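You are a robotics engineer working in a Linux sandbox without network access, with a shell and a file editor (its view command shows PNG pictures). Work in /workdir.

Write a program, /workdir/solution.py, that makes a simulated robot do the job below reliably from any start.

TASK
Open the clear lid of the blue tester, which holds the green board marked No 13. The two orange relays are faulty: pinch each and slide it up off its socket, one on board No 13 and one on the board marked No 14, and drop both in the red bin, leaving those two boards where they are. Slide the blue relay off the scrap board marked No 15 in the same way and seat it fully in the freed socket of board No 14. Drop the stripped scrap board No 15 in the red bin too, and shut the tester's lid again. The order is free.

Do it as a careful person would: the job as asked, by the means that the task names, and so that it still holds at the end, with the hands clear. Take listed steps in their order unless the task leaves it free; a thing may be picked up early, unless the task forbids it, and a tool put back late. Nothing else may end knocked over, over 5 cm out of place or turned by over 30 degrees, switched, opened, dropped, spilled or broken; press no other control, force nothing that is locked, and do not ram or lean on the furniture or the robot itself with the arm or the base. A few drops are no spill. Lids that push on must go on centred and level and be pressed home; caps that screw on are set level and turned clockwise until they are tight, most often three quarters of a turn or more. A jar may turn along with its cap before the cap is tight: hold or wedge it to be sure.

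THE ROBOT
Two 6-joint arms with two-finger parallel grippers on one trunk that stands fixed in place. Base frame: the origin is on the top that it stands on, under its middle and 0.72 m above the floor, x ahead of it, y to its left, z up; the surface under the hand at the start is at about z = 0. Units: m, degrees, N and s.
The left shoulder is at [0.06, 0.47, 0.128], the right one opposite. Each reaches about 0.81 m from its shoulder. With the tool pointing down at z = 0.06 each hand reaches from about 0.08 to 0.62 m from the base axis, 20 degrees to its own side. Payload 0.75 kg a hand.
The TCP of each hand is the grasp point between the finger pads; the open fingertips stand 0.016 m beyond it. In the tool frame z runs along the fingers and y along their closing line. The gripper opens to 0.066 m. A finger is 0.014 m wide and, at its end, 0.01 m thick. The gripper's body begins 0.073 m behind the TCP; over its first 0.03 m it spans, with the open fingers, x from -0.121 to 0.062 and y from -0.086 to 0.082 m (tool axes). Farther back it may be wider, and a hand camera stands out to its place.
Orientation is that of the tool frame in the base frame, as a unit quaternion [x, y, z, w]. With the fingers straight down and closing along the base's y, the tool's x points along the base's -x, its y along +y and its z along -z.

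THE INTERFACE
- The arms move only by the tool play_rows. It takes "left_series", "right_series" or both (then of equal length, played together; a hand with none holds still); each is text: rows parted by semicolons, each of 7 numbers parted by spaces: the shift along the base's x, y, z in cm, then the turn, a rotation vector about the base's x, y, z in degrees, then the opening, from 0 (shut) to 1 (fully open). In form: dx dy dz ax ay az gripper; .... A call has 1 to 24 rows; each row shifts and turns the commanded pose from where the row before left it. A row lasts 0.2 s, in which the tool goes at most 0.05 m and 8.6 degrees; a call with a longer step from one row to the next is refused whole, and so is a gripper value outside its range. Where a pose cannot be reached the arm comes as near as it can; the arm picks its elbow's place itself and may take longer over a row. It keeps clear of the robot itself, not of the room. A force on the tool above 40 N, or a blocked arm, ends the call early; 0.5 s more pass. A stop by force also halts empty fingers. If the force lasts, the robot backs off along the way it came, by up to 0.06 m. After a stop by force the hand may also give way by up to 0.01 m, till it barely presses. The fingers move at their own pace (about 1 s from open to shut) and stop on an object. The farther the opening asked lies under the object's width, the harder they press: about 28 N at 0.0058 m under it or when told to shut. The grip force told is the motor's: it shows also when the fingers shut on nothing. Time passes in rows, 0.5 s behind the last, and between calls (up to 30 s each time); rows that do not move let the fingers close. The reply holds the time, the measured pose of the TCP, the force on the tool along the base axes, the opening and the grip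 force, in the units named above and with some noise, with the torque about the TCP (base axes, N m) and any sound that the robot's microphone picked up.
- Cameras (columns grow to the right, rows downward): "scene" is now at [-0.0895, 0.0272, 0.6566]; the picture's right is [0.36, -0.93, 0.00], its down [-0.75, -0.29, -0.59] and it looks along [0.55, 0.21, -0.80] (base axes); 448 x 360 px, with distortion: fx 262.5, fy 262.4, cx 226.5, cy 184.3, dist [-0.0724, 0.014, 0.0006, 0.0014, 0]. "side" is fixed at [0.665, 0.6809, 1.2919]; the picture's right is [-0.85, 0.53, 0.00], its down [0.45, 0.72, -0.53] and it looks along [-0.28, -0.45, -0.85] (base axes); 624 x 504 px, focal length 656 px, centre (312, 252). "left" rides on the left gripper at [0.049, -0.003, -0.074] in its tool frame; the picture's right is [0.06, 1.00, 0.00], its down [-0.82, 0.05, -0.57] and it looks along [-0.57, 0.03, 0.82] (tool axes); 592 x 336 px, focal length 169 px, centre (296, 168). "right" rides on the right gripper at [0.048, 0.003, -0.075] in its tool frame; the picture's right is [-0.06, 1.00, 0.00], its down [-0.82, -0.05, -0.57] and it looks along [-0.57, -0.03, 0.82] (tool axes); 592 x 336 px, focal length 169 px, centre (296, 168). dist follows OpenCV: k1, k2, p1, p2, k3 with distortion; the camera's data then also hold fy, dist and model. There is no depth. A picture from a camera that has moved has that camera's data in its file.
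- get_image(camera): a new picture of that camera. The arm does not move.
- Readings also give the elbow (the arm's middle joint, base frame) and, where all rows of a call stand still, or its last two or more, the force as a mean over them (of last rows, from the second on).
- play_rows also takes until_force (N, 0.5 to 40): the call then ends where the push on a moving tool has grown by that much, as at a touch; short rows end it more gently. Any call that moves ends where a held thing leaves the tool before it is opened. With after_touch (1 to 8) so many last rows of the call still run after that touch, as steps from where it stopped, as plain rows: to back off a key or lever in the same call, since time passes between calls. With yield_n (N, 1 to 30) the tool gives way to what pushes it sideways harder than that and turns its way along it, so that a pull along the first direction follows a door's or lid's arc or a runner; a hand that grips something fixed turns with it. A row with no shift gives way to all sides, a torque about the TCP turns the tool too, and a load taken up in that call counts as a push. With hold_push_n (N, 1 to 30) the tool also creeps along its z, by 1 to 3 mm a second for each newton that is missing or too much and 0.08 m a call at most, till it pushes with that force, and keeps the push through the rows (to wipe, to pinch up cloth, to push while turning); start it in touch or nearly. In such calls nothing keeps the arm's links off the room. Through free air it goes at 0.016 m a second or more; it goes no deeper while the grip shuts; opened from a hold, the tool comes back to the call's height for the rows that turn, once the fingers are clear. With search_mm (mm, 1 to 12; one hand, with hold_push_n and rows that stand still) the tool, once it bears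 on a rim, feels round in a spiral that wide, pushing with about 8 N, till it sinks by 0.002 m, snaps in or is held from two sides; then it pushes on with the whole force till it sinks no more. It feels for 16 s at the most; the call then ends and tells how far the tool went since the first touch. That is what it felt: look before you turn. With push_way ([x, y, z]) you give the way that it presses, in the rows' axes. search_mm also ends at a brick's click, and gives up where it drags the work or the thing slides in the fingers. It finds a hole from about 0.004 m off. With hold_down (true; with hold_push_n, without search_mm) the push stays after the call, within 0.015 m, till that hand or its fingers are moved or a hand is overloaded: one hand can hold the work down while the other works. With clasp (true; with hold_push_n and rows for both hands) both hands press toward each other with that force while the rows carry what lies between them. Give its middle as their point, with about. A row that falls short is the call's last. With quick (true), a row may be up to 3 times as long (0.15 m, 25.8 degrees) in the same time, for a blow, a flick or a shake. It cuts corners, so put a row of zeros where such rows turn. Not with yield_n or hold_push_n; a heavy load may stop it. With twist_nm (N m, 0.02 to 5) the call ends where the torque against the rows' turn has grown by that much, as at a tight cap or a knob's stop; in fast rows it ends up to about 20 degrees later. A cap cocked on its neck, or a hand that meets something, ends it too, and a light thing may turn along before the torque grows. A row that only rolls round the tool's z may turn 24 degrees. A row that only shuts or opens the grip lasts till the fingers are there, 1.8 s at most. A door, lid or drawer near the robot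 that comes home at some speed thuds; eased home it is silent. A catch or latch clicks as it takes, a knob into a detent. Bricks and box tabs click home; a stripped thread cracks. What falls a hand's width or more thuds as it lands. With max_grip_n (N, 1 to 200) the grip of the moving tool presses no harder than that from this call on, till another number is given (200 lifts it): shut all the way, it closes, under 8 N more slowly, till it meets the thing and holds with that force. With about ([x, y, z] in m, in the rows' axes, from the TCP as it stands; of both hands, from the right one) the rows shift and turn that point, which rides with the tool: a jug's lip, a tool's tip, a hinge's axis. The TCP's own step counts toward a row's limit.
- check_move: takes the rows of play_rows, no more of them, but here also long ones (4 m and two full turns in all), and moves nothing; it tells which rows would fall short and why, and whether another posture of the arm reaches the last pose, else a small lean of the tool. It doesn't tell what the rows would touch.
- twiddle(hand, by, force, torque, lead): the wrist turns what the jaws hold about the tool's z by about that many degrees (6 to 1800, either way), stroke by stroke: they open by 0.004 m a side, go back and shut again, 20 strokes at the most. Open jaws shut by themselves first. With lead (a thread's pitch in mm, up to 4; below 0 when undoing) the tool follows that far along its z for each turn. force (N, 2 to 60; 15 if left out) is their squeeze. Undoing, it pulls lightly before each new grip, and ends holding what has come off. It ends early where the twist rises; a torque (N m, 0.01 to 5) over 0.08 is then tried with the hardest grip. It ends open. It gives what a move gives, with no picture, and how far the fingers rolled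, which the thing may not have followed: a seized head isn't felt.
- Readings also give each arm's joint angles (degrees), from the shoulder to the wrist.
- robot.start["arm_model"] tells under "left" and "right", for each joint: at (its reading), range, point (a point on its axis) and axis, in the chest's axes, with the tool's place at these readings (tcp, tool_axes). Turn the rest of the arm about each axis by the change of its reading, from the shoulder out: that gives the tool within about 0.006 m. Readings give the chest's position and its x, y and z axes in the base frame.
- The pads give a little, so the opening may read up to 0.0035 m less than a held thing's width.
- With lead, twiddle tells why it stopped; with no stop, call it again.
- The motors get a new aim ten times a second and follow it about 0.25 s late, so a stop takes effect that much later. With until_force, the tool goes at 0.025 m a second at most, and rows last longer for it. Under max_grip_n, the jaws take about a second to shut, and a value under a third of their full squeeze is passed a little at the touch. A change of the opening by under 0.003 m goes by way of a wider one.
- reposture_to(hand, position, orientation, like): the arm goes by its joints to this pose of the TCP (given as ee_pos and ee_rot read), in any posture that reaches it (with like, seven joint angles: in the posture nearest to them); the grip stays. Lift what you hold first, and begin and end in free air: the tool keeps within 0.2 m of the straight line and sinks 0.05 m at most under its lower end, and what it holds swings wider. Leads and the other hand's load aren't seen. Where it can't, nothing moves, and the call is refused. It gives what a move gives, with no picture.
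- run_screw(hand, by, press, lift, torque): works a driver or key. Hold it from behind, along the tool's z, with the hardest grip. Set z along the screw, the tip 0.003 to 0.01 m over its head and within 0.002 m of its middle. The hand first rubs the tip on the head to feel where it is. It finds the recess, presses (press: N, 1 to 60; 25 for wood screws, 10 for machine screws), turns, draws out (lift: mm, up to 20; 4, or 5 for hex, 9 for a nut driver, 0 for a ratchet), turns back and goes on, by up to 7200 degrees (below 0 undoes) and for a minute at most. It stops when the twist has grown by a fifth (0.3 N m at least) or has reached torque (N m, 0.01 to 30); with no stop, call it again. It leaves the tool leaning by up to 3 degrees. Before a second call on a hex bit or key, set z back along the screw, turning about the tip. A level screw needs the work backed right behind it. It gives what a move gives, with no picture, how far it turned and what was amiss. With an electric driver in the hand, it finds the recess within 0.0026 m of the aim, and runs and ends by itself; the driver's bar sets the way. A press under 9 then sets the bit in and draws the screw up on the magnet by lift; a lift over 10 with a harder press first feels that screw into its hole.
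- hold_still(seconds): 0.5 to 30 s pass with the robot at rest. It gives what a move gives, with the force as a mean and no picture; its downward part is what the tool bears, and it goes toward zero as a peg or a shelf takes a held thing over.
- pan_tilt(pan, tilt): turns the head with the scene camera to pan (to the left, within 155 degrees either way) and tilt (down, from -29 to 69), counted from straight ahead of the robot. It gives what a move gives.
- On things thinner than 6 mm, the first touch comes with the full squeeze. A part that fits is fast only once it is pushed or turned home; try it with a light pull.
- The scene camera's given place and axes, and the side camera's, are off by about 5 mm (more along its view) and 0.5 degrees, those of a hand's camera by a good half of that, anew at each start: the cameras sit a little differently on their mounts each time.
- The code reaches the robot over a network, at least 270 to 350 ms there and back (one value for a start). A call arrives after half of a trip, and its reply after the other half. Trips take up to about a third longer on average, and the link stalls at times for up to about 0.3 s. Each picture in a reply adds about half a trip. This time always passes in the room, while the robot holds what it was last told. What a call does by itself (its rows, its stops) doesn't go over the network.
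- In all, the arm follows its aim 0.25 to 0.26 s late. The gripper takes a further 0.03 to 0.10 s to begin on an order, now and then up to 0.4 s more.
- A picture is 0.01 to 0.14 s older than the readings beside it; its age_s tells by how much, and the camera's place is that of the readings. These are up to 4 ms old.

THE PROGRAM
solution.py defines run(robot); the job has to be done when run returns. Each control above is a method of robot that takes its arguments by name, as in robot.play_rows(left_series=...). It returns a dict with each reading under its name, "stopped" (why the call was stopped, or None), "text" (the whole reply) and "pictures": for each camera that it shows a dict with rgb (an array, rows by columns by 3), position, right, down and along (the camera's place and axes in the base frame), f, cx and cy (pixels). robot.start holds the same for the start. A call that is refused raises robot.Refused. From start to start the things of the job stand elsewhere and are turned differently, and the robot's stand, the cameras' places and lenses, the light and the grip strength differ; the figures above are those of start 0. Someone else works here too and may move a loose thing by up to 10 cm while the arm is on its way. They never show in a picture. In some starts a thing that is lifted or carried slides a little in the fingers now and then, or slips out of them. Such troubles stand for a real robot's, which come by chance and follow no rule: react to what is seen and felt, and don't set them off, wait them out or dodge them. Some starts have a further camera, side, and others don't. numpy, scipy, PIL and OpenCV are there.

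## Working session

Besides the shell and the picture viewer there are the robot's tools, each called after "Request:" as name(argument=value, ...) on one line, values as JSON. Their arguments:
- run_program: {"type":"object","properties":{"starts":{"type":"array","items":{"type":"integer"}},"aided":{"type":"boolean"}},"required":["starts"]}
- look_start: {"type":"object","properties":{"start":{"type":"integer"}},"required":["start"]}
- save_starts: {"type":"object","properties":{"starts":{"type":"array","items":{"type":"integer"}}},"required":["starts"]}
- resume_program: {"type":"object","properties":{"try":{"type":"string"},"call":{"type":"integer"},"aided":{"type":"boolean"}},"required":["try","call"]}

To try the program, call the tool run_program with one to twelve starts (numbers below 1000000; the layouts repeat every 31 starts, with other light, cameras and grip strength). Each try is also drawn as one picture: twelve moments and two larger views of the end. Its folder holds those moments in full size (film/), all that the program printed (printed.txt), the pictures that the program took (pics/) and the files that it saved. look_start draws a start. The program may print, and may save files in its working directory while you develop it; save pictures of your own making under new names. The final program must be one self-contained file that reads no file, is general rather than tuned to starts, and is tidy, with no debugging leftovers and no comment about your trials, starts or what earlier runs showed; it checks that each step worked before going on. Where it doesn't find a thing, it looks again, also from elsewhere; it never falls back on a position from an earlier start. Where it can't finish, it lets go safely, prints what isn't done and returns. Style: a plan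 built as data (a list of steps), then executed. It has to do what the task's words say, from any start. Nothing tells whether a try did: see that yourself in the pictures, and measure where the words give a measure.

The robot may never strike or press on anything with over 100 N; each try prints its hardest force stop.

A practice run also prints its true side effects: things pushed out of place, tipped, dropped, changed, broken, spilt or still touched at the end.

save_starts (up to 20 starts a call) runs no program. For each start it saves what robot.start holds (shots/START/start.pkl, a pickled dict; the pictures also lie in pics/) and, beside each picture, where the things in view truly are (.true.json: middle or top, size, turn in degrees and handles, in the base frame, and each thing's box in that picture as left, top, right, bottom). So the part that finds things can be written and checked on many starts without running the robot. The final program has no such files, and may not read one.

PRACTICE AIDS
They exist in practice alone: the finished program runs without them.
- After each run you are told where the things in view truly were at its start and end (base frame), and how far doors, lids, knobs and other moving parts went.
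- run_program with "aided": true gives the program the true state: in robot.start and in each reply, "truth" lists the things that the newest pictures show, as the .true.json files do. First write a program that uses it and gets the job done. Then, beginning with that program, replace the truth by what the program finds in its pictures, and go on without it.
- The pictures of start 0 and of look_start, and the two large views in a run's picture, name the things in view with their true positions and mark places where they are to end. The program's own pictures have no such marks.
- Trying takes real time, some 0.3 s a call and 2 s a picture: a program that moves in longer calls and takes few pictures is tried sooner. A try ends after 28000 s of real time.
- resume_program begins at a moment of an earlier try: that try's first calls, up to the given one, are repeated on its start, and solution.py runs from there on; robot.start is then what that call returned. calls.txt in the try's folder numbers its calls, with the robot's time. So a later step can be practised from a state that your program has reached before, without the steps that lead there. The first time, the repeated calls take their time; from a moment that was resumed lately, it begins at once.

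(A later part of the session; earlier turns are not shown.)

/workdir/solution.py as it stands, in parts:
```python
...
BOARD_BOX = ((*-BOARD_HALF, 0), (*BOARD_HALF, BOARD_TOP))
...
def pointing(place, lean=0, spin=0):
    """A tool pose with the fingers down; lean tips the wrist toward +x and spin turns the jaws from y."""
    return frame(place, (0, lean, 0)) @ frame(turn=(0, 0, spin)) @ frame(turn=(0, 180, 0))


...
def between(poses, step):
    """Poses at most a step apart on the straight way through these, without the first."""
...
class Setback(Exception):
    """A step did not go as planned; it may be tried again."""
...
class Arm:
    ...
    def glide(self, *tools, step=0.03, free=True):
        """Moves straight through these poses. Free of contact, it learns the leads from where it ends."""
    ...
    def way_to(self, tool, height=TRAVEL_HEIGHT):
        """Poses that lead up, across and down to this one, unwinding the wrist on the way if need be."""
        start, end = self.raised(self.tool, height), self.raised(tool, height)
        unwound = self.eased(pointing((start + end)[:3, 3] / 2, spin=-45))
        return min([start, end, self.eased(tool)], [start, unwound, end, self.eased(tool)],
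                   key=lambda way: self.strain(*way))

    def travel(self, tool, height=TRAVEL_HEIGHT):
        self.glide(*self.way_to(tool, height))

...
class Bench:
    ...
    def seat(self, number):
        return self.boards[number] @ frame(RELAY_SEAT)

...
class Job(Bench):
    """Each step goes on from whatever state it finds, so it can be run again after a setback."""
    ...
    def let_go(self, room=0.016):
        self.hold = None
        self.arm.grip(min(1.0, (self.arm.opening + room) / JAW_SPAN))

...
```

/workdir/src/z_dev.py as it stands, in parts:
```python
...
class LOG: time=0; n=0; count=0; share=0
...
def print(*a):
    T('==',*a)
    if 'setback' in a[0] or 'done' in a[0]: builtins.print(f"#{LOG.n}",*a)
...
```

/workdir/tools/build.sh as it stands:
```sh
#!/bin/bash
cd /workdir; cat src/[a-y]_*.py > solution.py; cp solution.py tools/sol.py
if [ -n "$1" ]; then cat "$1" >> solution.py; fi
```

```bash
cd /workdir; cat > src/z_drop.py <<'EOF'

# deliberate releases, for testing the recovery
MODE='@MODE@'
TRIES=14
PLAN=[p for p in PLAN if 'lid' not in p[0] and 'No 13' not in p[0]]
if MODE=='blue': PLAN=[p for p in PLAN if 'board No 15' not in p[0]]
_carry=Job.carry
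class DR: left=0; rng=None
def truth(job,name):
    t=job.robot.get_image(camera='scene').get('truth') or []
    return ' '.join(f"{x['centre']}{x.get('yaw')}/{x.get('tilt','')}" for x in t if x['name']==name and -0.2<x['centre'][1]<0.36)
def carry(job,goal):
    import sys
    caller=sys._getframe(1).f_code.co_name; arm=job.arm
    if DR.rng is None: DR.rng=np.random.default_rng(int(abs(job.bin[0,3])*1e7)); DR.left=3
    r=DR.rng
    if DR.left and MODE=='board' and job.load is BOARD_BOX and caller=='carry_over_bin':
        way=arm.way_to(goal,0.175); poses=list(between(way[:2],0.005)); f=r.uniform(0.0,0.55)
        arm.glide(way[0],poses[int(f*len(poses))])
    elif DR.left and MODE=='blue' and caller=='move_relay':
        f=r.uniform(0,1); p=job.seat(14)[:3,3]+(0.16*f,r.uniform(-0.01,0.02),r.uniform(0.035,0.07))
        arm.travel(pointing(p,lean=r.uniform(-40,25),spin=r.uniform(-60,60)),0.12)
    else: return _carry(job,goal)
    DR.left-=1; job.let_go(0.012); job.robot.hold_still(seconds=1)
    builtins.print(f"#{LOG.n} RELEASE {f:.2f}",truth(job,'circuit board' if MODE=='board' else 'relay'))
    raise Setback('test')
Job.carry=carry
EOF
cat > tools/bd.sh <<'EOF'
#!/bin/bash
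cd /workdir; tools/build.sh src/z_dev.py; sed "s/@MODE@/$1/" src/z_drop.py >> solution.py
EOF
chmod +x tools/bd.sh; sed -i "s/if 'setback' in a\[0\] or 'done' in a\[0\]: builtins.print(f\"#{LOG.n}\",\*a)/if ('setback' in a[0] and 'test' != a[0][-4:]) or 'done' in a[0]: builtins.print(f\"#{LOG.n}\",a[0][:110])/" src/z_dev.py; grep -n builtins.print src/z_dev.py; tools/bd.sh blue; python3 -c "import solution"; rm trace.txt
```

```text
7:def T(*a): builtins.print(f"#{LOG.n} t{LOG.time:.0f}",*a,file=_F,flush=True)
10:    if ('setback' in a[0] and 'test' != a[0][-4:]) or 'done' in a[0]: builtins.print(f"#{LOG.n}",a[0][:110])
```

Request:
run_program(starts=[1,2,12,17], aided=true)

```text
start 1: the program ran to its end; ended at 1061 s after 454 calls; force stops 0; side effects: none; picture: runs/014_start1/film.png
truly, at the start (base frame, m): tester lid middle [0.386, 0.37, 0.089], turned to -0.0 degrees (shut 0.0, open 85.0); relay middle [0.392, 0.422, 0.069], turned -90.0 degrees; reject bin middle [0.335, -0.09, 0.063], turned 100.0 degrees; relay middle [0.222, 0.152, 0.017], turned -90.0 degrees; relay middle [0.382, 0.152, 0.017], turned -90.0 degrees; relay socket of board No 14 top [0.222, 0.152, 0.002], turned -90.0 degrees; circuit board middle [0.38, 0.1, 0.01], turned -90.0 degrees; lid middle [0.43, -0.52, 0.236], turned -90.0 degrees; deionised water bottle middle [0.43, -0.52, 0.122], turned -90.0 degrees; tester power switch middle [0.267, 0.285, 0.071], turned to 0.0 degrees (shut 0.0, open 90.0); tester start button middle [0.267, 0.335, 0.061], slid to -0.0 (shut 0.0, open 0.004); circuit board middle [0.39, 0.37, 0.062], turned -90.0 degrees; board tester middle [0.355, 0.37, 0.035], turned -90.0 degrees; antistatic brush middle [0.27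, -0.55, 0.018], turned -90.0 degrees; spare gripper jaw middle [0.26, -0.46, 0.006], turned -90.0 degrees; stock bin middle [0.315, -0.295, 0.063], turned -90.0 degrees
truly, at the end (base frame, m): tester lid middle [0.386, 0.37, 0.089], turned to -0.0 degrees (shut 0.0, open 85.0); relay middle [0.392, 0.422, 0.069], turned -90.0 degrees; reject bin middle [0.335, -0.09, 0.063], turned 100.0 degrees; relay middle [0.282, -0.066, 0.019], turned -178.0 degrees; relay middle [0.199, 0.251, 0.015], turned 1.0 degrees; relay socket of board No 14 top [0.221, 0.152, 0.002], turned -89.0 degrees; circuit board middle [0.38, 0.1, 0.01], turned -90.0 degrees; lid middle [0.43, -0.52, 0.236], turned -90.0 degrees; tester power switch middle [0.267, 0.285, 0.071], turned to 0.0 degrees (shut 0.0, open 90.0); tester start button middle [0.267, 0.335, 0.061], slid to -0.0 (shut 0.0, open 0.004); deionised water bottle middle [0.43, -0.52, 0.122], turned -90.0 degrees; circuit board middle [0.39, 0.37, 0.062], turned -90.0 degrees; board tester middle [0.355, 0.37, 0.035], turned -90.0 degrees; antistatic brush middle [0.27, -0.55, 0.018], turned -90.0 degrees; spare gripper jaw middle [0.26, -0.46, 0.006], turned -90.0 degrees; stock bin middle [0.315, -0.295, 0.063], turned -90.0 degrees
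truly, parts that move: tester lid turns from 0 (shut) to 85 (open) degrees: -0 at the start, -0 to -0 on the way, -0 at the end; tester power switch turns from 0 (shut) to 90 (open) degrees: 0 at the start, 0 to 0 on the way, 0 at the end; tester start button slides from 0 (shut) to 4 (open) mm: -0 at the start, -0 to -0 on the way, -0 at the end
#54 RELEASE 0.67 [0.282, -0.066, 0.019]-178.0/180 [0.337, 0.156, 0.02]-132.0/11
#82 RELEASE 0.64 [0.282, -0.066, 0.019]-178.0/180 [0.307, 0.199, 0.016]134.0/90
#267   setback: the blue relay could not be set upright
#449   setback: the blue relay could not be set upright
#454 Not done: seat the blue relay on board No 14; see that the blue relay is still seated

start 2: the program ran to its end; ended at 377 s after 162 calls; force stops 0; side effects: none; picture: runs/014_start2/film.png
truly, at the start (base frame, m): tester lid middle [0.386, 0.37, 0.089], turned to -0.0 degrees (shut 0.0, open 85.0); relay middle [0.392, 0.422, 0.069], turned -90.0 degrees; reject bin middle [0.406, -0.095, 0.063], turned 85.0 degrees; relay middle [0.222, 0.152, 0.017], turned -90.0 degrees; relay middle [0.382, 0.152, 0.017], turned -90.0 degrees; relay socket of board No 14 top [0.222, 0.152, 0.002], turned -90.0 degrees; circuit board middle [0.38, 0.1, 0.01], turned -90.0 degrees; lid middle [0.43, -0.52, 0.236], turned -90.0 degrees; deionised water bottle middle [0.43, -0.52, 0.122], turned -90.0 degrees; tester power switch middle [0.267, 0.285, 0.071], turned to 0.0 degrees (shut 0.0, open 90.0); tester start button middle [0.267, 0.335, 0.061], slid to -0.0 (shut 0.0, open 0.004); antistatic brush middle [0.27, -0.55, 0.018], turned -90.0 degrees; spare gripper jaw middle [0.26, -0.46, 0.006], turned -90.0 degrees; stock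 bin middle [0.315, -0.295, 0.063], turned -90.0 degrees; circuit board middle [0.39, 0.37, 0.062], turned -90.0 degrees; relay middle [0.29, -0.321, 0.019], turned -92.0 degrees
truly, at the end (base frame, m): tester lid middle [0.386, 0.37, 0.089], turned to -0.0 degrees (shut 0.0, open 85.0); relay middle [0.392, 0.422, 0.069], turned -90.0 degrees; reject bin middle [0.406, -0.095, 0.063], turned 85.0 degrees; relay middle [0.381, -0.11, 0.019], turned -76.0 degrees; relay middle [0.229, 0.224, 0.015], turned 167.0 degrees; relay socket of board No 14 top [0.222, 0.152, 0.002], turned -90.0 degrees; circuit board middle [0.38, 0.1, 0.01], turned -90.0 degrees; lid middle [0.43, -0.52, 0.236], turned -90.0 degrees; tester power switch middle [0.267, 0.285, 0.071], turned to 0.0 degrees (shut 0.0, open 90.0); tester start button middle [0.267, 0.335, 0.061], slid to -0.0 (shut 0.0, open 0.004); deionised water bottle middle [0.43, -0.52, 0.122], turned -90.0 degrees; circuit board middle [0.39, 0.37, 0.062], turned -90.0 degrees; board tester middle [0.355, 0.37, 0.035], turned -90.0 degrees; antistatic brush middle [0.27, -0.55, 0.018], turned -90.0 degrees; spare gripper jaw middle [0.26, -0.46, 0.006], turned -90.0 degrees; stock bin middle [0.315, -0.295, 0.063], turned -90.0 degrees
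truly, parts that move: tester lid turns from 0 (shut) to 85 (open) degrees: -0 at the start, -0 to -0 on the way, -0 at the end; tester power switch turns from 0 (shut) to 90 (open) degrees: 0 at the start, 0 to 0 on the way, 0 at the end; tester start button slides from 0 (shut) to 4 (open) mm: -0 at the start, -0 to -0 on the way, -0 at the end; loader magazine door turns from 0 (shut) to 90 (open) degrees: 0 at the start, 0 to 0 on the way, 0 at the end
#52 RELEASE 0.96 [0.381, -0.11, 0.019]-76.0/0 [0.371, 0.167, 0.023]-63.0/0
#83 RELEASE 0.38 [0.381, -0.11, 0.019]-76.0/0 [0.229, 0.224, 0.015]167.0/180
#121   setback: the blue relay was not found
#157   setback: the blue relay was not found
#162 Not done: seat the blue relay on board No 14; see that the blue relay is still seated

start 12: the program ran to its end; ended at 1919 s after 844 calls; force stops 3, the hardest at 40 N; side effects: none; picture: runs/014_start12/film.png
truly, at the start (base frame, m): tester lid middle [0.386, 0.47, 0.089], turned to -0.0 degrees (shut 0.0, open 85.0); relay middle [0.392, 0.522, 0.069], turned -90.0 degrees; reject bin middle [0.441, -0.016, 0.063], turned 84.0 degrees; relay middle [0.222, 0.252, 0.017], turned -90.0 degrees; relay middle [0.382, 0.252, 0.017], turned -90.0 degrees; relay socket of board No 14 top [0.222, 0.252, 0.002], turned -90.0 degrees; circuit board middle [0.38, 0.2, 0.01], turned -90.0 degrees; lid middle [0.43, -0.42, 0.236], turned -90.0 degrees; tester power switch middle [0.267, 0.385, 0.071], turned to 0.0 degrees (shut 0.0, open 90.0); deionised water bottle middle [0.43, -0.42, 0.122], turned -90.0 degrees; tester start button middle [0.267, 0.435, 0.061], slid to -0.0 (shut 0.0, open 0.004); circuit board middle [0.39, 0.47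, 0.062], turned -90.0 degrees; antistatic brush middle [0.27, -0.45, 0.018], turned -90.0 degrees; board tester middle [0.355, 0.47, 0.035], turned -90.0 degrees; circuit board middle [0.435, -0.61, 0.064], turned -90.0 degrees; spare gripper jaw middle [0.26, -0.36, 0.006], turned -90.0 degrees
truly, at the end (base frame, m): tester lid middle [0.386, 0.47, 0.089], turned to -0.0 degrees (shut 0.0, open 85.0); relay middle [0.392, 0.522, 0.069], turned -90.0 degrees; reject bin middle [0.478, 0.0, 0.063], turned 84.0 degrees; relay middle [0.455, 0.008, 0.02], turned 163.0 degrees; relay middle [0.286, 0.027, 0.025], turned 146.0 degrees; relay socket of board No 14 top [0.221, 0.252, 0.002], turned -90.0 degrees; circuit board middle [0.38, 0.201, 0.01], turned -90.0 degrees; lid middle [0.43, -0.42, 0.236], turned -90.0 degrees; tester power switch middle [0.267, 0.385, 0.071], turned to 0.0 degrees (shut 0.0, open 90.0); deionised water bottle middle [0.43, -0.42, 0.122], turned -90.0 degrees; tester start button middle [0.267, 0.435, 0.061], slid to -0.0 (shut 0.0, open 0.004); antistatic brush middle [0.27, -0.45, 0.018], turned -90.0 degrees; circuit board middle [0.22, 0.2, 0.01], turned -90.0 degrees; circuit board middle [0.435, -0.61, 0.064], turned -90.0 degrees; spare gripper jaw middle [0.26, -0.36, 0.006], turned -90.0 degrees; circuit board middle [0.475, -0.61, 0.064], turned -90.0 degrees
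truly, parts that move: tester lid turns from 0 (shut) to 85 (open) degrees: -0 at the start, -0 to -0 on the way, -0 at the end; tester power switch turns from 0 (shut) to 90 (open) degrees: 0 at the start, 0 to 0 on the way, 0 at the end; tester start button slides from 0 (shut) to 4 (open) mm: -0 at the start, -0 to -0 on the way, -0 at the end; top pedestal drawer slides from 0 (shut) to 455 (open) mm: 0 at the start, 0 to 0 on the way, 0 at the end; loader magazine door turns from 0 (shut) to 90 (open) degrees: 0 at the start, 0 to 0 on the way, 0 at the end
#28   setback: stopped in row 1 (left hand): the held thing left the tool; the commanded pose is now the measured 
#74 RELEASE 0.19 [0.418, -0.007, 0.02]92.0/90 [0.274, 0.25, 0.019]-95.0/10
#101 RELEASE 0.52 [0.418, -0.007, 0.02]92.0/90 [0.305, 0.253, 0.017]-30.0/0
#129 RELEASE 0.90 [0.418, -0.007, 0.02]92.0/90 [0.416, 0.322, 0.016]-31.0/90
#187   setback: the fingers are empty
#216   setback: the fingers are empty
#234   setback: no grip is within reach
#247   setback: no grip is within reach
#260   setback: no grip is within reach
#273   setback: no grip is within reach
#295   setback: the fingers are empty
#324   setback: the fingers are empty
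#369   setback: the fingers are empty
#392   setback: the fingers are empty
#428   setback: stopped in row 6 (left hand): the force on the tool passed its limit at 40 N (the readings are from
#455   setback: the fingers are empty
#477   setback: a pose is out of reach
#506   setback: the fingers are empty
#566   setback: the thing lies elsewhere than it did
#614   setback: the fingers are empty
#636   setback: stopped in row 7 (left hand): the force on the tool passed its limit at 40 N (the readings are from
#654   setback: no grip is within reach
#666   setback: stopped in row 12 (left hand): the force on the tool passed its limit at 40 N (the readings are fro
#697   setback: the fingers are empty
#722   setback: the fingers are empty
#745   setback: the fingers are empty
#765   setback: the fingers are empty
#788   setback: the fingers are empty
#838   setback: the fingers are empty
#844 Not done: seat the blue relay on board No 14; see that the blue relay is still seated

start 17: the program ran to its end; ended at 381 s after 172 calls; force stops 0; side effects: none; picture: runs/014_start17/film.png
truly, at the start (base frame, m): tester lid middle [0.386, 0.42, 0.089], turned to -0.0 degrees (shut 0.0, open 85.0); relay middle [0.392, 0.472, 0.069], turned -90.0 degrees; reject bin middle [0.293, -0.058, 0.063], turned 81.0 degrees; relay middle [0.222, 0.202, 0.017], turned -90.0 degrees; relay middle [0.382, 0.202, 0.017], turned -90.0 degrees; relay socket of board No 14 top [0.222, 0.202, 0.002], turned -90.0 degrees; circuit board middle [0.38, 0.15, 0.01], turned -90.0 degrees; lid middle [0.43, -0.47, 0.236], turned -90.0 degrees; deionised water bottle middle [0.43, -0.47, 0.122], turned -90.0 degrees; circuit board middle [0.39, 0.42, 0.062],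 turned -90.0 degrees; tester start button middle [0.267, 0.385, 0.061], slid to -0.0 (shut 0.0, open 0.004); tester power switch middle [0.267, 0.335, 0.071], turned to 0.0 degrees (shut 0.0, open 90.0); board tester middle [0.355, 0.42, 0.035], turned -90.0 degrees; antistatic brush middle [0.27, -0.5, 0.018], turned -90.0 degrees; spare gripper jaw middle [0.26, -0.41, 0.006], turned -90.0 degrees; circuit board middle [0.435, -0.66, 0.064], turned -90.0 degrees
truly, at the end (base frame, m): tester lid middle [0.386, 0.42, 0.089], turned to -0.0 degrees (shut 0.0, open 85.0); relay middle [0.392, 0.472, 0.069], turned -90.0 degrees; reject bin middle [0.293, -0.058, 0.063], turned 81.0 degrees; relay middle [0.25, -0.064, 0.019], turned -100.0 degrees; relay middle [0.293, 0.149, 0.016], turned -117.0 degrees; relay socket of board No 14 top [0.221, 0.201, 0.002], turned -90.0 degrees; circuit board middle [0.383, 0.15, 0.01], turned -90.0 degrees; lid middle [0.43, -0.47, 0.236], turned -90.0 degrees; tester power switch middle [0.267, 0.335, 0.071], turned to 0.0 degrees (shut 0.0, open 90.0); tester start button middle [0.267, 0.385, 0.061], slid to -0.0 (shut 0.0, open 0.004); deionised water bottle middle [0.43, -0.47, 0.122], turned -90.0 degrees; antistatic brush middle [0.27, -0.5, 0.018], turned -90.0 degrees; circuit board middle [0.39, 0.42, 0.062], turned -90.0 degrees; board tester middle [0.355, 0.42, 0.035], turned -90.0 degrees; spare gripper jaw middle [0.26, -0.41, 0.006], turned -90.0 degrees; circuit board middle [0.219, 0.149, 0.01], turned -90.0 degrees
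truly, parts that move: tester lid turns from 0 (shut) to 85 (open) degrees: -0 at the start, -0 to -0 on the way, -0 at the end; tester start button slides from 0 (shut) to 4 (open) mm: -0 at the start, -0 to -0 on the way, -0 at the end; tester power switch turns from 0 (shut) to 90 (open) degrees: 0 at the start, 0 to 0 on the way, 0 at the end; loader magazine door turns from 0 (shut) to 90 (open) degrees: 0 at the start, 0 to 0 on the way, 0 at the end
#52 RELEASE 0.56 [0.25, -0.064, 0.019]-100.0/0 [0.291, 0.221, 0.016]-165.0/4
#84 RELEASE 0.49 [0.25, -0.064, 0.019]-100.0/0 [0.316, 0.201, 0.017]-17.0/4
#115 RELEASE 0.06 [0.25, -0.064, 0.019]-100.0/0 [0.293, 0.149, 0.016]-117.0/178
#141   setback: the blue relay was not found
#167   setback: the blue relay was not found
#172 Not done: seat the blue relay on board No 14; see that the blue relay is still seated
```

```bash
cd /workdir; ls; ls runs | tail -20; wc -l src/*.py; cat src/a_head.py
```

```text
body.py
explib.py
explib2.py
pics
runs
shots
solution.py
src
src_v1
src_v2
start0
tools
view
012_start12
012_start13
012_start14
012_start2
012_start6
012_start9
013_start12
013_start15
013_start16
013_start17
013_start18
013_start19
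013_start2
013_start20
013_start21
013_start22
014_start1
014_start12
014_start17
014_start2
   81 src/a_head.py
  392 src/b_vision.py
  172 src/c_arm.py
  585 src/d_job.py
   42 src/z_dev.py
   27 src/z_drop.py
   34 src/z_exp.py
 1333 total
"""Relay repair at the tester bench, done with the left arm.

Lengths are in metres, angles in degrees and poses are 4x4 matrices in the base frame. The scene
camera tells roughly where things lie; the hand camera measures each one just before it is touched.
"""
import itertools

import cv2
import numpy as np
from scipy.ndimage import map_coordinates
from scipy.spatial import cKDTree
from scipy.spatial.transform import Rotation

# Shapes. A board's frame lies under its middle, with y along it toward the relay's socket.
BOARD_HALF = np.array([0.059, 0.079])
BOARD_TOP = 0.0016
BOARD_DOTS = 0.001 * np.array([
    (-34.3, 58.4), (-41.2, 45.8), (1.8, 24.7), (37.2, 22.9), (34.5, 21.5), (-25.4, 20.9),
    (26.5, 19.1), (-31.6, 16.4), (0.4, 15.5), (-17.4, 14.6), (22.1, 14.0), (-11.8, 12.3),
    (-53.9, 12.0), (15.2, 11.6), (36.1, 11.1), (-6.2, 5.6), (-6.9, 2.3), (10.9, -0.2),
    (-10.5, -0.6), (17.1, -0.7), (5.3, -7.6), (-19.5, -9.4), (-11.6, -9.5), (-53.0, -9.7),
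    (22.1, -10.7), (15.3, -11.2), (3.8, -12.5), (-0.8, -16.6), (8.8, -17.3), (-51.3, -17.7),
    (-26.0, -18.6), (-3.0, -20.0), (23.6, -22.5), (16.0, -24.6), (42.3, -29.1), (30.4, -30.9),
    (-19.2, -31.0), (14.0, -32.1), (25.2, -32.7), (-16.7, -34.1), (32.7, -34.3), (41.6, -34.3),
    (29.1, -39.1), (-18.6, -39.7), (-50.7, -39.8), (12.2, -40.2), (-26.0, -41.5), (-10.5, -41.7),
    (21.9, -41.8), (-35.2, -42.1), (47.7, -45.1), (-1.1, -45.7), (-50.2, -47.4), (-25.6, -49.7),
    (-37.4, -50.3), (14.8, -50.3), (4.6, -50.9), (-14.5, -51.4), (24.7, -51.7), (40.9, -52.2),
    (-47.6, -56.3), (26.7, -61.0), (35.0, -61.8), (17.4, -62.4), (-3.9, -62.8), (-35.8, -63.6),
    (42.7, -64.3), (-28.3, -64.7), (-11.8, -66.5), (-53.9, -68.3), (26.5, -71.4), (-21.5, -71.8),
    (46.2, -72.3), (-35.4, -72.9), (-45.9, -74.1), (-3.3, -75.4), (-28.1, -75.4), (6.9, -76.0)])
BOARD_PADS = np.array([(-0.055, -0.075), (-0.055, 0.075), (0.055, -0.075), (0.055, 0.075)])
CAPACITORS = [(-0.044, 0.0045, 0.022), (-0.044, -0.025, 0.022), (0.039, -0.012, 0.022)]
CAPACITOR_HALF = np.array([0.007, 0.007, 0.011])
SOCKET_DEPTH = 0.006
CORNERS = np.array(list(itertools.product((-1, 1), repeat=3)))
RELAY_HALF = np.array([0.025, 0.016, 0.015])
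RELAY_SEAT = np.array([0.002, 0.052, 0.0166])
RELAY = [CORNERS * RELAY_HALF]
RELAY_FOOT = RELAY[0][::2]
RELAY_LABEL = np.stack(np.mgrid[-42:43, -26:27, 30:31], -1)[:, :, 0] * 0.0005
BIN_HALF, BIN_RIM = np.array([0.1175, 0.075]), 0.125
BIN = [CORNERS * half + middle for half, middle in (
    ((0.1175, 0.075, 0.0325), (0, 0, 0.0325)), ((0.002, 0.075, 0.0625), (-0.1155, 0, 0.0625)),
    ((0.1175, 0.002, 0.0625), (0, -0.073, 0.0625)), ((0.1175, 0.002, 0.0625), (0, 0.073, 0.0625)))]
BIN_MOUTH = [np.array([(x, y, z) for x, z in ((-0.1175, 0.125), (0.1175, 0.125), (0.1175, 0.065))
                       for y in (-0.075, 0.075)])]

# The tester, in the frame of the board that it holds.
CRADLE_HEIGHT = 0.052
HINGE = np.array([0.081, 0.0, 0.012])
BAR, BAR_HALF = np.array([-0.063, 0.0, 0.080]), 0.03
LID_OPEN = 83

# The gripper, in the tool's frame.
JAW_SPAN, PAD_MIDDLE = 0.066, 0.004
OPEN_FINGERS = [np.array([(0.0091, 0.033, 0.0155), (-0.0006, 0.033, 0.0153), (-0.006, 0.033, -0.0195),
                          (0.0145, 0.0475, -0.0095)]) * (1, side, 1) for side in (-1, 1)]

# Boxes (lowest corner, highest corner) round things, for keeping clear of them.
FINGER_BOXES = [((-0.003, 0, 0), (0.011, 0.01, 0.016)), ((-0.007, 0, -0.025), (0.018, 0.02, 0)),
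                ((-0.02, 0, -0.073), (0.028, 0.042, -0.025))]
PALM_BOXES = [((-0.035, -0.086, -0.11), (0.035, 0.086, -0.073)), ((-0.121, -0.025, -0.11), (0.07, 0.025, -0.073))]
BENCH_BOX = ((-2, -2, -1), (2, 2, 0))
BOARD_BOX = ((*-BOARD_HALF, 0), (*BOARD_HALF, BOARD_TOP))
CAPACITOR_BOXES = [((-0.051, -0.032, 0), (-0.037, 0.012, 0.024)), ((0.033, -0.018, 0), (0.045, 0.008, 0.024))]
RELAY_BOX = (-RELAY_HALF, RELAY_HALF)
TESTER_BOXES = [((-0.16, -0.115, -0.052), (0.09, 0.115, 0.001)), ((-0.145, -0.107, 0), (-0.1, -0.013, 0.032))]
LID_BOXES = [((-0.024, -0.105, -0.079), (0.144, 0.105, -0.02)), ((-0.005, -0.04, -0.02), (0.005, 0.04, 0.005))]
BIN_BOX = ((*-BIN_HALF - 0.005, 0), (*BIN_HALF + 0.005, BIN_RIM + 0.012))
MARGIN = 0.012
TRAVEL_HEIGHT = 0.19
JOINT_ROOM = (4, 4, 4, 22, 4, 22)

# The part of the bench within the left arm's reach, and places from which to search it.
WORK_MIDDLE, WORK_HALF = np.array([0.33, 0.25]), (0.25, 0.45)
LOOKOUTS = [(x, y) for y in (0.15, 0.3, 0.45, 0.0) for x in (0.22, 0.35)]
# Spots on which a thing may be put down, and the room that it needs there to be gripped again.
SPOTS = np.mgrid[0.16:0.45:0.02, 0.05:0.35:0.02, 0:1].reshape(3, -1).T
ELBOW_ROOM = ((-0.035, -0.04, 0), (0.025, 0.04, 0.03))

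TRIES = 8
```

```bash
cd /workdir; cat src/b_vision.py
```

```text
# ---------------------------------------------------------------- geometry

inv = np.linalg.inv
norm = np.linalg.norm


def frame(shift=(0, 0, 0), turn=(0, 0, 0)):
    """The pose with this shift and this rotation vector."""
    pose = np.eye(4)
    pose[:3, :3] = cv2.Rodrigues(np.radians(np.array(turn, float)))[0]
    pose[:3, 3] = shift
    return pose


def placed(pose, points):
    return np.asarray(points) @ pose[:3, :3].T + pose[:3, 3]


def turn_of(pose):
    return Rotation.from_matrix(pose[:3, :3]).as_rotvec(degrees=True)


def heading(pose):
    return np.degrees(np.arctan2(pose[1, 0], pose[0, 0]))


def moved(pose, shift):
    """The pose shifted along the base's axes."""
    return frame(shift) @ pose


def pointing(place, lean=0, spin=0):
    """A tool pose with the fingers down; lean tips the wrist toward +x and spin turns the jaws from y."""
    return frame(place, (0, lean, 0)) @ frame(turn=(0, 0, spin)) @ frame(turn=(0, 180, 0))


def backed(tool, distance):
    return tool @ frame((0, 0, -distance))


def tilt_of(pose):
    return np.degrees(np.arccos(np.clip(pose[2, 2], -1, 1)))


def at_height(points, z):
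    return np.column_stack([points, np.full(len(points), z)])


def apart(pose, other):
    """The distance and the angle between two poses."""
    return norm((pose - other)[:3, 3]), norm(turn_of(pose @ inv(other)))


def between(poses, step):
    """Poses at most a step apart on the straight way through these, without the first."""
    for here, goal in zip(poses, poses[1:]):
        shift, turn = (goal - here)[:3, 3], turn_of(goal @ inv(here))
        count = int(max(norm(shift) / step, norm(turn) / min(8, 200 * step))) + 1
        for share in np.arange(1, count + 1) / count:
            yield frame(here[:3, 3] + share * shift, share * turn) @ moved(here, -here[:3, 3])


def lattice(*boxes):
    """Points that fill these boxes."""
    sides = [[np.linspace(low, high, int((high - low) / 0.013) + 2) for low, high in zip(*box)] for box in boxes]
    return np.array([point for side in sides for point in itertools.product(*side)])


def crowding(points, blocks):
    """By how much these points fall short of the margin, summed over blocks: (pose, box)."""
    total = 0.0
    for pose, (low, high) in blocks:
        local = placed(inv(pose), points)
        total += max(0.0, MARGIN - np.maximum(low - local, local - high).max(1).min())
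    return total


# ---------------------------------------------------------------- vision

def blur(image, sigma):
    return cv2.GaussianBlur(image, (0, 0), sigma)


def tint(rgb, colour):
    """How strongly each pixel has this colour, whatever its brightness: above 0 where it has."""
    r, g, b = np.moveaxis(rgb, -1, 0)
    excess = {"green": np.minimum(g - r, 2.5 * (g - b)) - 0.08 * g,
              "red": r - np.maximum(g, b) - 3 * np.abs(g - b) - 0.15 * r,
              "orange": np.minimum(r - g, 2 * (g - b)) - 0.29 * r,
              "blue": b - g - 0.22 * b}[colour]
    return excess / (rgb.max(-1) + 20)


class View:
    """A picture together with the pose of the camera that took it."""

    def __init__(self, picture):
        self.rgb = picture["rgb"].astype(np.float32)
        self.focal = np.array([picture["f"], picture.get("fy", picture["f"])])
        self.centre = np.array([picture["cx"], picture["cy"]]) - 0.5
        self.dist = np.array(picture.get("dist", np.zeros(5)), float)
        axes = np.column_stack([picture["right"], picture["down"], picture["along"]])
        self.camera = frame(picture["position"], Rotation.from_matrix(axes).as_rotvec(degrees=True))

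    def project(self, points):
        """The pixels (column, row) at which these points show."""
        local = placed(inv(self.camera), points)
        x, y = np.moveaxis(local[..., :2] / np.maximum(local[..., 2:], 1e-3), -1, 0)
        if self.dist.any():
            k1, k2, p1, p2, k3 = self.dist
            r = np.minimum(x * x + y * y, 2.5)
            gain = 1 + r * (k1 + r * (k2 + r * k3))
            x, y = (x * gain + 2 * p1 * x * y + p2 * (r + 2 * x * x),
                    y * gain + 2 * p2 * x * y + p1 * (r + 2 * y * y))
        return np.stack([x, y], -1) * self.focal + self.centre

    def on_level(self, pixel, z):
        """The point at height z that shows at this pixel."""
        lens = np.array([[self.focal[0], 0, self.centre[0]], [0, self.focal[1], self.centre[1]], [0, 0, 1]])
        ray = cv2.undistortPoints(np.array([[pixel]], float), lens, self.dist)
        ray = self.camera[:3, :3] @ np.append(ray, 1)
        return self.camera[:3, 3] + ray * (z - self.camera[2, 3]) / min(ray[2], -1e-3)

    def flat(self, plane, half, step):
        """The picture redrawn on a plane's xy, and the place in that plane of each cell."""
        cells = np.stack(np.meshgrid(*(np.arange(-h, h, step) for h in half), [0.0], indexing="ij"), -1)[:, :, 0]
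        pixels = self.project(placed(plane, cells)).clip(-9, 9999).astype(np.float32)
        return cv2.remap(self.rgb, pixels, None, cv2.INTER_CUBIC).clip(0, 255), cells[..., :2]


def sample(image, pixels):
    return map_coordinates(image, [pixels[..., 1], pixels[..., 0]], float, order=1, cval=np.nan)


def adjust(pose, misfit, spread, scale, first):
    """The pose that makes most of misfit(pose) small, held to the first guess by spread (m, degrees)."""
    def trial(x):
        return first @ frame(*(x * spread).reshape(2, 3))

    offset = inv(first) @ pose
    x = np.r_[offset[:3, 3], turn_of(offset)] / spread
    for _ in range(5):
        error = misfit(trial(x)) / scale
        slope = np.array([misfit(trial(x + 1e-3 * axis)) / scale - error for axis in np.eye(6)]) / 1e-3
        weighted = slope / (1 + error ** 2)
        x -= np.linalg.solve(weighted @ slope.T + np.eye(6), weighted @ error + x)
    return trial(x)


def bright_spots(image, cells, size):
    """Where round bright spots of this radius lie on green, strongest first."""
    step = cells[0, 1, 1] - cells[0, 0, 1]
    s = blur(image[..., 0], 0.7 * size / step) - blur(image[..., 0], 1.6 * size / step)
    around = blur(image, 4 * size / step)
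    peak = (s == cv2.dilate(s, np.ones((7, 7)))) & (s > 1.5) & (around[..., 1] > around[..., 0] + 8)
    i, j = np.nonzero(np.pad(peak[1:-1, 1:-1], 1))
    gi, gj = (s[i + 1, j] - s[i - 1, j]) / 2, (s[i, j + 1] - s[i, j - 1]) / 2
    ii, jj = s[i + 1, j] + s[i - 1, j] - 2 * s[i, j], s[i, j + 1] + s[i, j - 1] - 2 * s[i, j]
    ij = (s[i + 1, j + 1] + s[i - 1, j - 1] - s[i + 1, j - 1] - s[i - 1, j + 1]) / 4
    det = ii * jj - ij ** 2
    spots = cells[i, j] - step * np.column_stack([jj * gi - ij * gj, ii * gj - ij * gi]) / (det[:, None] + 1e-9)
    is_round = det > 0.15 * (ii + jj) ** 2
    return spots[is_round][np.argsort(-s[i, j][is_round])]


def likely_layings(spots, reach, turn):
    """The shifts, turns and scales that lay most of a board's dots on these spots."""
    weight = 1 / np.sqrt(cKDTree(spots).query_ball_point(spots, 0.006, return_length=True))
    edges = np.arange(-reach, reach, 0.0007)
    found = []
    for angle, scale in itertools.product(np.arange(-turn, turn + 1, 2.0), np.arange(0.92, 1.09, 0.027)):
        laid = scale * BOARD_DOTS @ frame(turn=(0, 0, angle))[:2, :2].T
        gaps = (spots[:, None] - laid).reshape(-1, 2)
        bins = ((gaps + reach) / 0.0007).astype(int)
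        inside = (np.abs(gaps) < reach - 0.0007).all(1)
        votes = np.bincount(bins[inside] @ (len(edges), 1), np.repeat(weight, len(laid))[inside], len(edges) ** 2)
        votes = votes.reshape(len(edges), -1).astype(np.float32)
        votes = blur(votes, 1.2) - blur(votes, 5)
        i, j = np.unravel_index(votes.argmax(), votes.shape)
        found.append((votes[i, j], edges[[i, j]] + 0.00035, angle, scale))
    return [laying[1:] for laying in sorted(found, key=lambda laying: -laying[0])[:4]]


def match_marks(view, board, first, groups, radii):
    """Fits the board's marks to the spots seen; gives its pose and the number of marks that agree."""
    for radius in radii:
        points, pixels = [], []
        for marks, seen in groups:
            if len(seen):
                marks = at_height(marks, BOARD_TOP)
                shown = view.project(placed(board, marks))
                size = norm(view.project(placed(board, marks + (0, radius, 0))) - shown, axis=1)
                gap, nearest = cKDTree(seen).query(shown)
                points.append(marks[gap < size])
                pixels.append(seen[nearest[gap < size]])
        points, pixels = np.concatenate(points), np.concatenate(pixels)
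        if len(points) < 8:
            return board, 0
        board = adjust(board, lambda pose: (view.project(placed(pose, points)) - pixels).ravel(),
                       (0.05, 0.05, 0.01, 3, 3, 20), max(0.2, 300 * radius), first)
    return board, int((norm(view.project(placed(board, points)) - pixels, axis=1) < 0.45).sum())


def fit_board(view, guess, reach=0.035, turn=12):
    """A board's pose from the dots and corner pads printed on it, or None."""
    def marks_seen(board, margin):
        top = board @ frame((0, 0, BOARD_TOP))
        image, cells = view.flat(top, BOARD_HALF + margin, 0.0003)
        dots, pads = bright_spots(image, cells, 0.00056)[:450], bright_spots(image, cells, 0.0016)[:60]
        return dots, [(marks, view.project(placed(top, at_height(spots, 0))))
                      for marks, spots in ((BOARD_DOTS, dots), (BOARD_PADS, pads))]

    dots, groups = marks_seen(guess, reach)
    if len(dots) < 20:
        return None
    fits = []
    for shift, angle, scale in likely_layings(dots, reach, turn):
        board = guess @ frame((*shift, 0), (0, 0, angle))
        board[:3, 3] += (view.camera[:3, 3] - board[:3, 3]) * (1 - 1 / scale)
        fits.append(match_marks(view, board, board, groups, (0.002, 0.002, 0.0014, 0.001)))
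    board = max(fits, key=lambda fit: fit[1])[0]
    board, count = match_marks(view, board, board, marks_seen(board, 0.003)[1], (0.001, 0.001, 0.0006))
    return board if count >= 25 else None


def silhouette(view, shape, pose):
    """The pixels that a shape (a list of convex solids) covers."""
    mask = np.zeros(view.rgb.shape[:2], np.uint8)
    for solid in shape:
        pixels = view.project(placed(pose, solid)).clip(-4000, 4000)
        cv2.fillConvexPoly(mask, cv2.convexHull(np.int32(16 * pixels)), 1, shift=4)
    return mask


def outline(view, shape, pose):
    """Points of a shape that lie on its outline in the picture, with the outward direction there."""
    points, normals = [], []
    for solid in shape:
        pixels = view.project(placed(pose, solid))
        ring = cv2.convexHull(pixels.astype(np.float32), returnPoints=False).ravel()
        for a, b in zip(ring, np.roll(ring, -1)):
            along = pixels[b] - pixels[a]
            shares = np.linspace(0.07, 0.93, min(40, int(norm(along) / 2.5)))
            points += [solid[a] + share * (solid[b] - solid[a]) for share in shares]
            normals += [np.array([along[1], -along[0]]) / (norm(along) + 1e-9)] * len(shares)
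    points, normals = np.reshape(points, (-1, 3)), np.reshape(normals, (-1, 2))
    beyond = view.project(placed(pose, points)) + 2.5 * normals
    free = sample(silhouette(view, shape, pose).astype(float), beyond) < 0.1
    return points[free], normals[free]


def fit_outline(view, score, shape, pose, spread, reaches):
    """Lays a shape's outline where score falls from 1 to 0; gives the pose and the share that fits."""
    first, share = pose, 0.0
    for reach in reaches:
        points, normals = outline(view, shape, pose)
        pixels = view.project(placed(pose, points))
        steps = np.arange(-reach - 1.5, reach + 1.6, 0.25)
        profile = sample(score, pixels[:, None] + steps[:, None] * normals[:, None])
        fall, steps = np.nan_to_num(profile[:, :-12] - profile[:, 12:]), steps[6:-6]
        if not len(points) or (fall.max(1) > 0.3).sum() < 12:
            return pose, 0.0
        best = (fall * (1 - 0.4 * np.abs(steps) / reach)).argmax(1)
        height = fall[np.arange(len(best)), best]
        weight = np.maximum(fall - height[:, None] / 2, 0) * (np.abs(steps - steps[best, None]) < 2.5) + 1e-9
        edge = (pixels * normals).sum(1) + weight @ steps / weight.sum(1)

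        def misfit(trial):
            return ((view.project(placed(trial, points)) * normals).sum(1) - edge)[height > 0.3]

        pose = adjust(pose, misfit, spread, max(0.5, reach / 5), first)
        share = (np.abs(misfit(pose)) < 1).sum() / max(20, np.isfinite(profile).all(1).sum())
    return pose, share


def coloured(view, colour, behind_arm=False):
    """A score that is 1 on this colour and 0 off it; unknown where the arm and its relay may hide it."""
    score = np.clip(0.5 + tint(view.rgb, colour) / 0.25, 0, 1)
    if behind_arm:
        dark = (view.rgb.max(-1) < 100) & (np.ptp(view.rgb, axis=-1) < 22)
        hidden = dark | (blur(tint(view.rgb, "orange"), 1) > 0)
        score[cv2.dilate(hidden.astype(np.uint8), np.ones((3, 3))) > 0] = np.nan
    return score


def overlap(view, score, shape, pose, patch):
    """How well a shape's silhouette and a patch of colour cover each other, from 0 to 1."""
    mask = (silhouette(view, shape, pose) > 0) & np.isfinite(score)
    return (mask & (score > 0.5)).sum() / max(1, (mask | patch).sum())


def patches(score, least):
    """The patches of at least so many pixels where score is high, largest first: (mask, middle)."""
    count, labels, stats, middles = cv2.connectedComponentsWithStats((score > 0.5).astype(np.uint8))
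    order = sorted(range(1, count), key=lambda k: -stats[k, cv2.CC_STAT_AREA])
    return [(labels == k, middles[k]) for k in order if stats[k, cv2.CC_STAT_AREA] >= least]


FLAT = (0.1, 0.1, 1e-5, 1e-3, 1e-3, 40)


def find_bin(view):
    """The red bin's pose from a picture that shows most of it, or None."""
    score = coloured(view, "red", behind_arm=True)
    for patch, middle in patches(score, 500)[:2]:
        guesses = [frame((*view.on_level(middle, 0.06)[:2], 0), (0, 0, yaw)) for yaw in range(0, 360, 30)]
        poses = [fit_outline(view, score, BIN, guess, FLAT, (16, 10, 6, 3, 2))[0] for guess in guesses]
        covers = [overlap(view, score, BIN, pose, patch) for pose in poses]
        if max(covers) > 0.72:
            return poses[int(np.argmax(covers))]
    return None


def find_relays(view, score):
    """The poses of the relays that show whole where score is high, however they lie."""
    lyings = [frame(turn=(0, 0, yaw)) @ frame(turn=(0, pitch, 0)) for yaw, pitch in
              ((0, 0), (30, 0), (60, 0), (90, 0), (120, 0), (150, 0), (0, 90), (45, 90))]
    for patch, middle in patches(score, 150)[:8]:
        fits = []
        for lying in lyings:
            place = view.on_level(middle, 0.03)
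            size = silhouette(view, RELAY, moved(lying, place)).sum() / patch.sum()
            place += (place - view.camera[:3, 3]) * (np.sqrt(size) - 1)
            if -0.07 < place[2] < 0.16 and (np.abs(place[:2] - WORK_MIDDLE) < WORK_HALF).all():
                pose, _ = fit_outline(view, score, RELAY, moved(lying, place), (0.02, 0.02, 0.02, 10, 10, 15),
                                      (10, 6, 4, 2, 2))
                fits.append((overlap(view, score, RELAY, pose, patch), pose))
        cover, pose = max(fits, key=lambda fit: fit[0], default=(0, None))
        if cover > 0.78 and -0.01 < pose[2, 3] < 0.14:
            yield pose


def label_of(view, relay):
    """The white print on top of a blue relay, as it shows if the relay has this pose."""
    pixels = view.project(placed(relay, RELAY_LABEL))
    return np.nan_to_num(sample(view.rgb[..., 0], pixels) / (sample(view.rgb[..., 2], pixels) + 15))


def fit_label(view, label, guess):
    """The blue relay's pose from its print as seen before, or None."""
    def strokes(image, sigma):
        detail = blur(image, sigma) - blur(image, 3 * sigma + 2)
        return detail[::2, ::2].ravel() / (detail.std() + 1e-6)

    pose = guess
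    for sigma in (4, 4, 2, 1):
        wanted = strokes(label, sigma)
        pose = adjust(pose, lambda trial: strokes(label_of(view, trial), sigma) - wanted,
                      (0.005, 0.003, 0.005, 3, 10, 3), 1.0, guess)
    return pose if (strokes(label_of(view, pose), 1) * wanted).mean() > 0.7 else None


def green_places(view, z):
    """Where boards seem to lie at height z, clearest first."""
    step = 0.005
    image, cells = view.flat(frame((*WORK_MIDDLE, z)), WORK_HALF, step)
    green = blur((tint(image, "green") > 0).astype(np.float32), 0.035 / step)
    peaks = (green == cv2.dilate(green, np.ones((17, 17)))) & (green > 0.2)
    return cells[peaks][np.argsort(-green[peaks])] + WORK_MIDDLE


def lid_pose(tester, angle):
    """The frame of the lid's handle bar when the lid stands at this angle."""
    return tester @ frame(HINGE, (0, angle, 0)) @ frame(BAR - HINGE)


def fit_lid(view, tester, expected):
    """The lid's angle, from where its dark handle shows (first sought near the angle expected), or None."""
    light = np.log(view.rgb.max(-1) + 10)
    along = np.linspace(-1, 1, 21)[:, None] * (0, BAR_HALF, 0)
    angles, contrasts = np.arange(-2, 88, 0.5), []
    for angle in angles:
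        bar = placed(lid_pose(tester, angle), along)
        side = np.cross(bar[0] - bar[-1], bar - view.camera[:3, 3])
        side /= norm(side, axis=1, keepdims=True)
        left, right, *core = (sample(light, view.project(bar + side * shift))
                              for shift in (-0.0058, 0.0058, -0.0025, 0, 0.0025))
        contrasts.append(np.nan_to_num(np.minimum(left, right) - np.mean(core, 0)).clip(-0.3, 0.8).mean())
    for reach in (10, 90):
        near = np.where(np.abs(angles - expected) < reach, contrasts, 0)
        if near.max() > 0.24:
            return angles[near.argmax()]
    return None


def fit_mount(view, tool, brightness):
    """Where the hand camera truly sits on the tool, from the outline of the open fingers, or None."""
    darkness = 1 - np.clip((brightness - 50) / 90, 0, 1)
    seen, share = fit_outline(view, darkness, OPEN_FINGERS, tool, (0.005, 0.005, 0.004, 0.01, 0.01, 0.01),
                              (14, 8, 4, 2, 2))
    return inv(seen) @ view.camera if share > 0.45 else None
```

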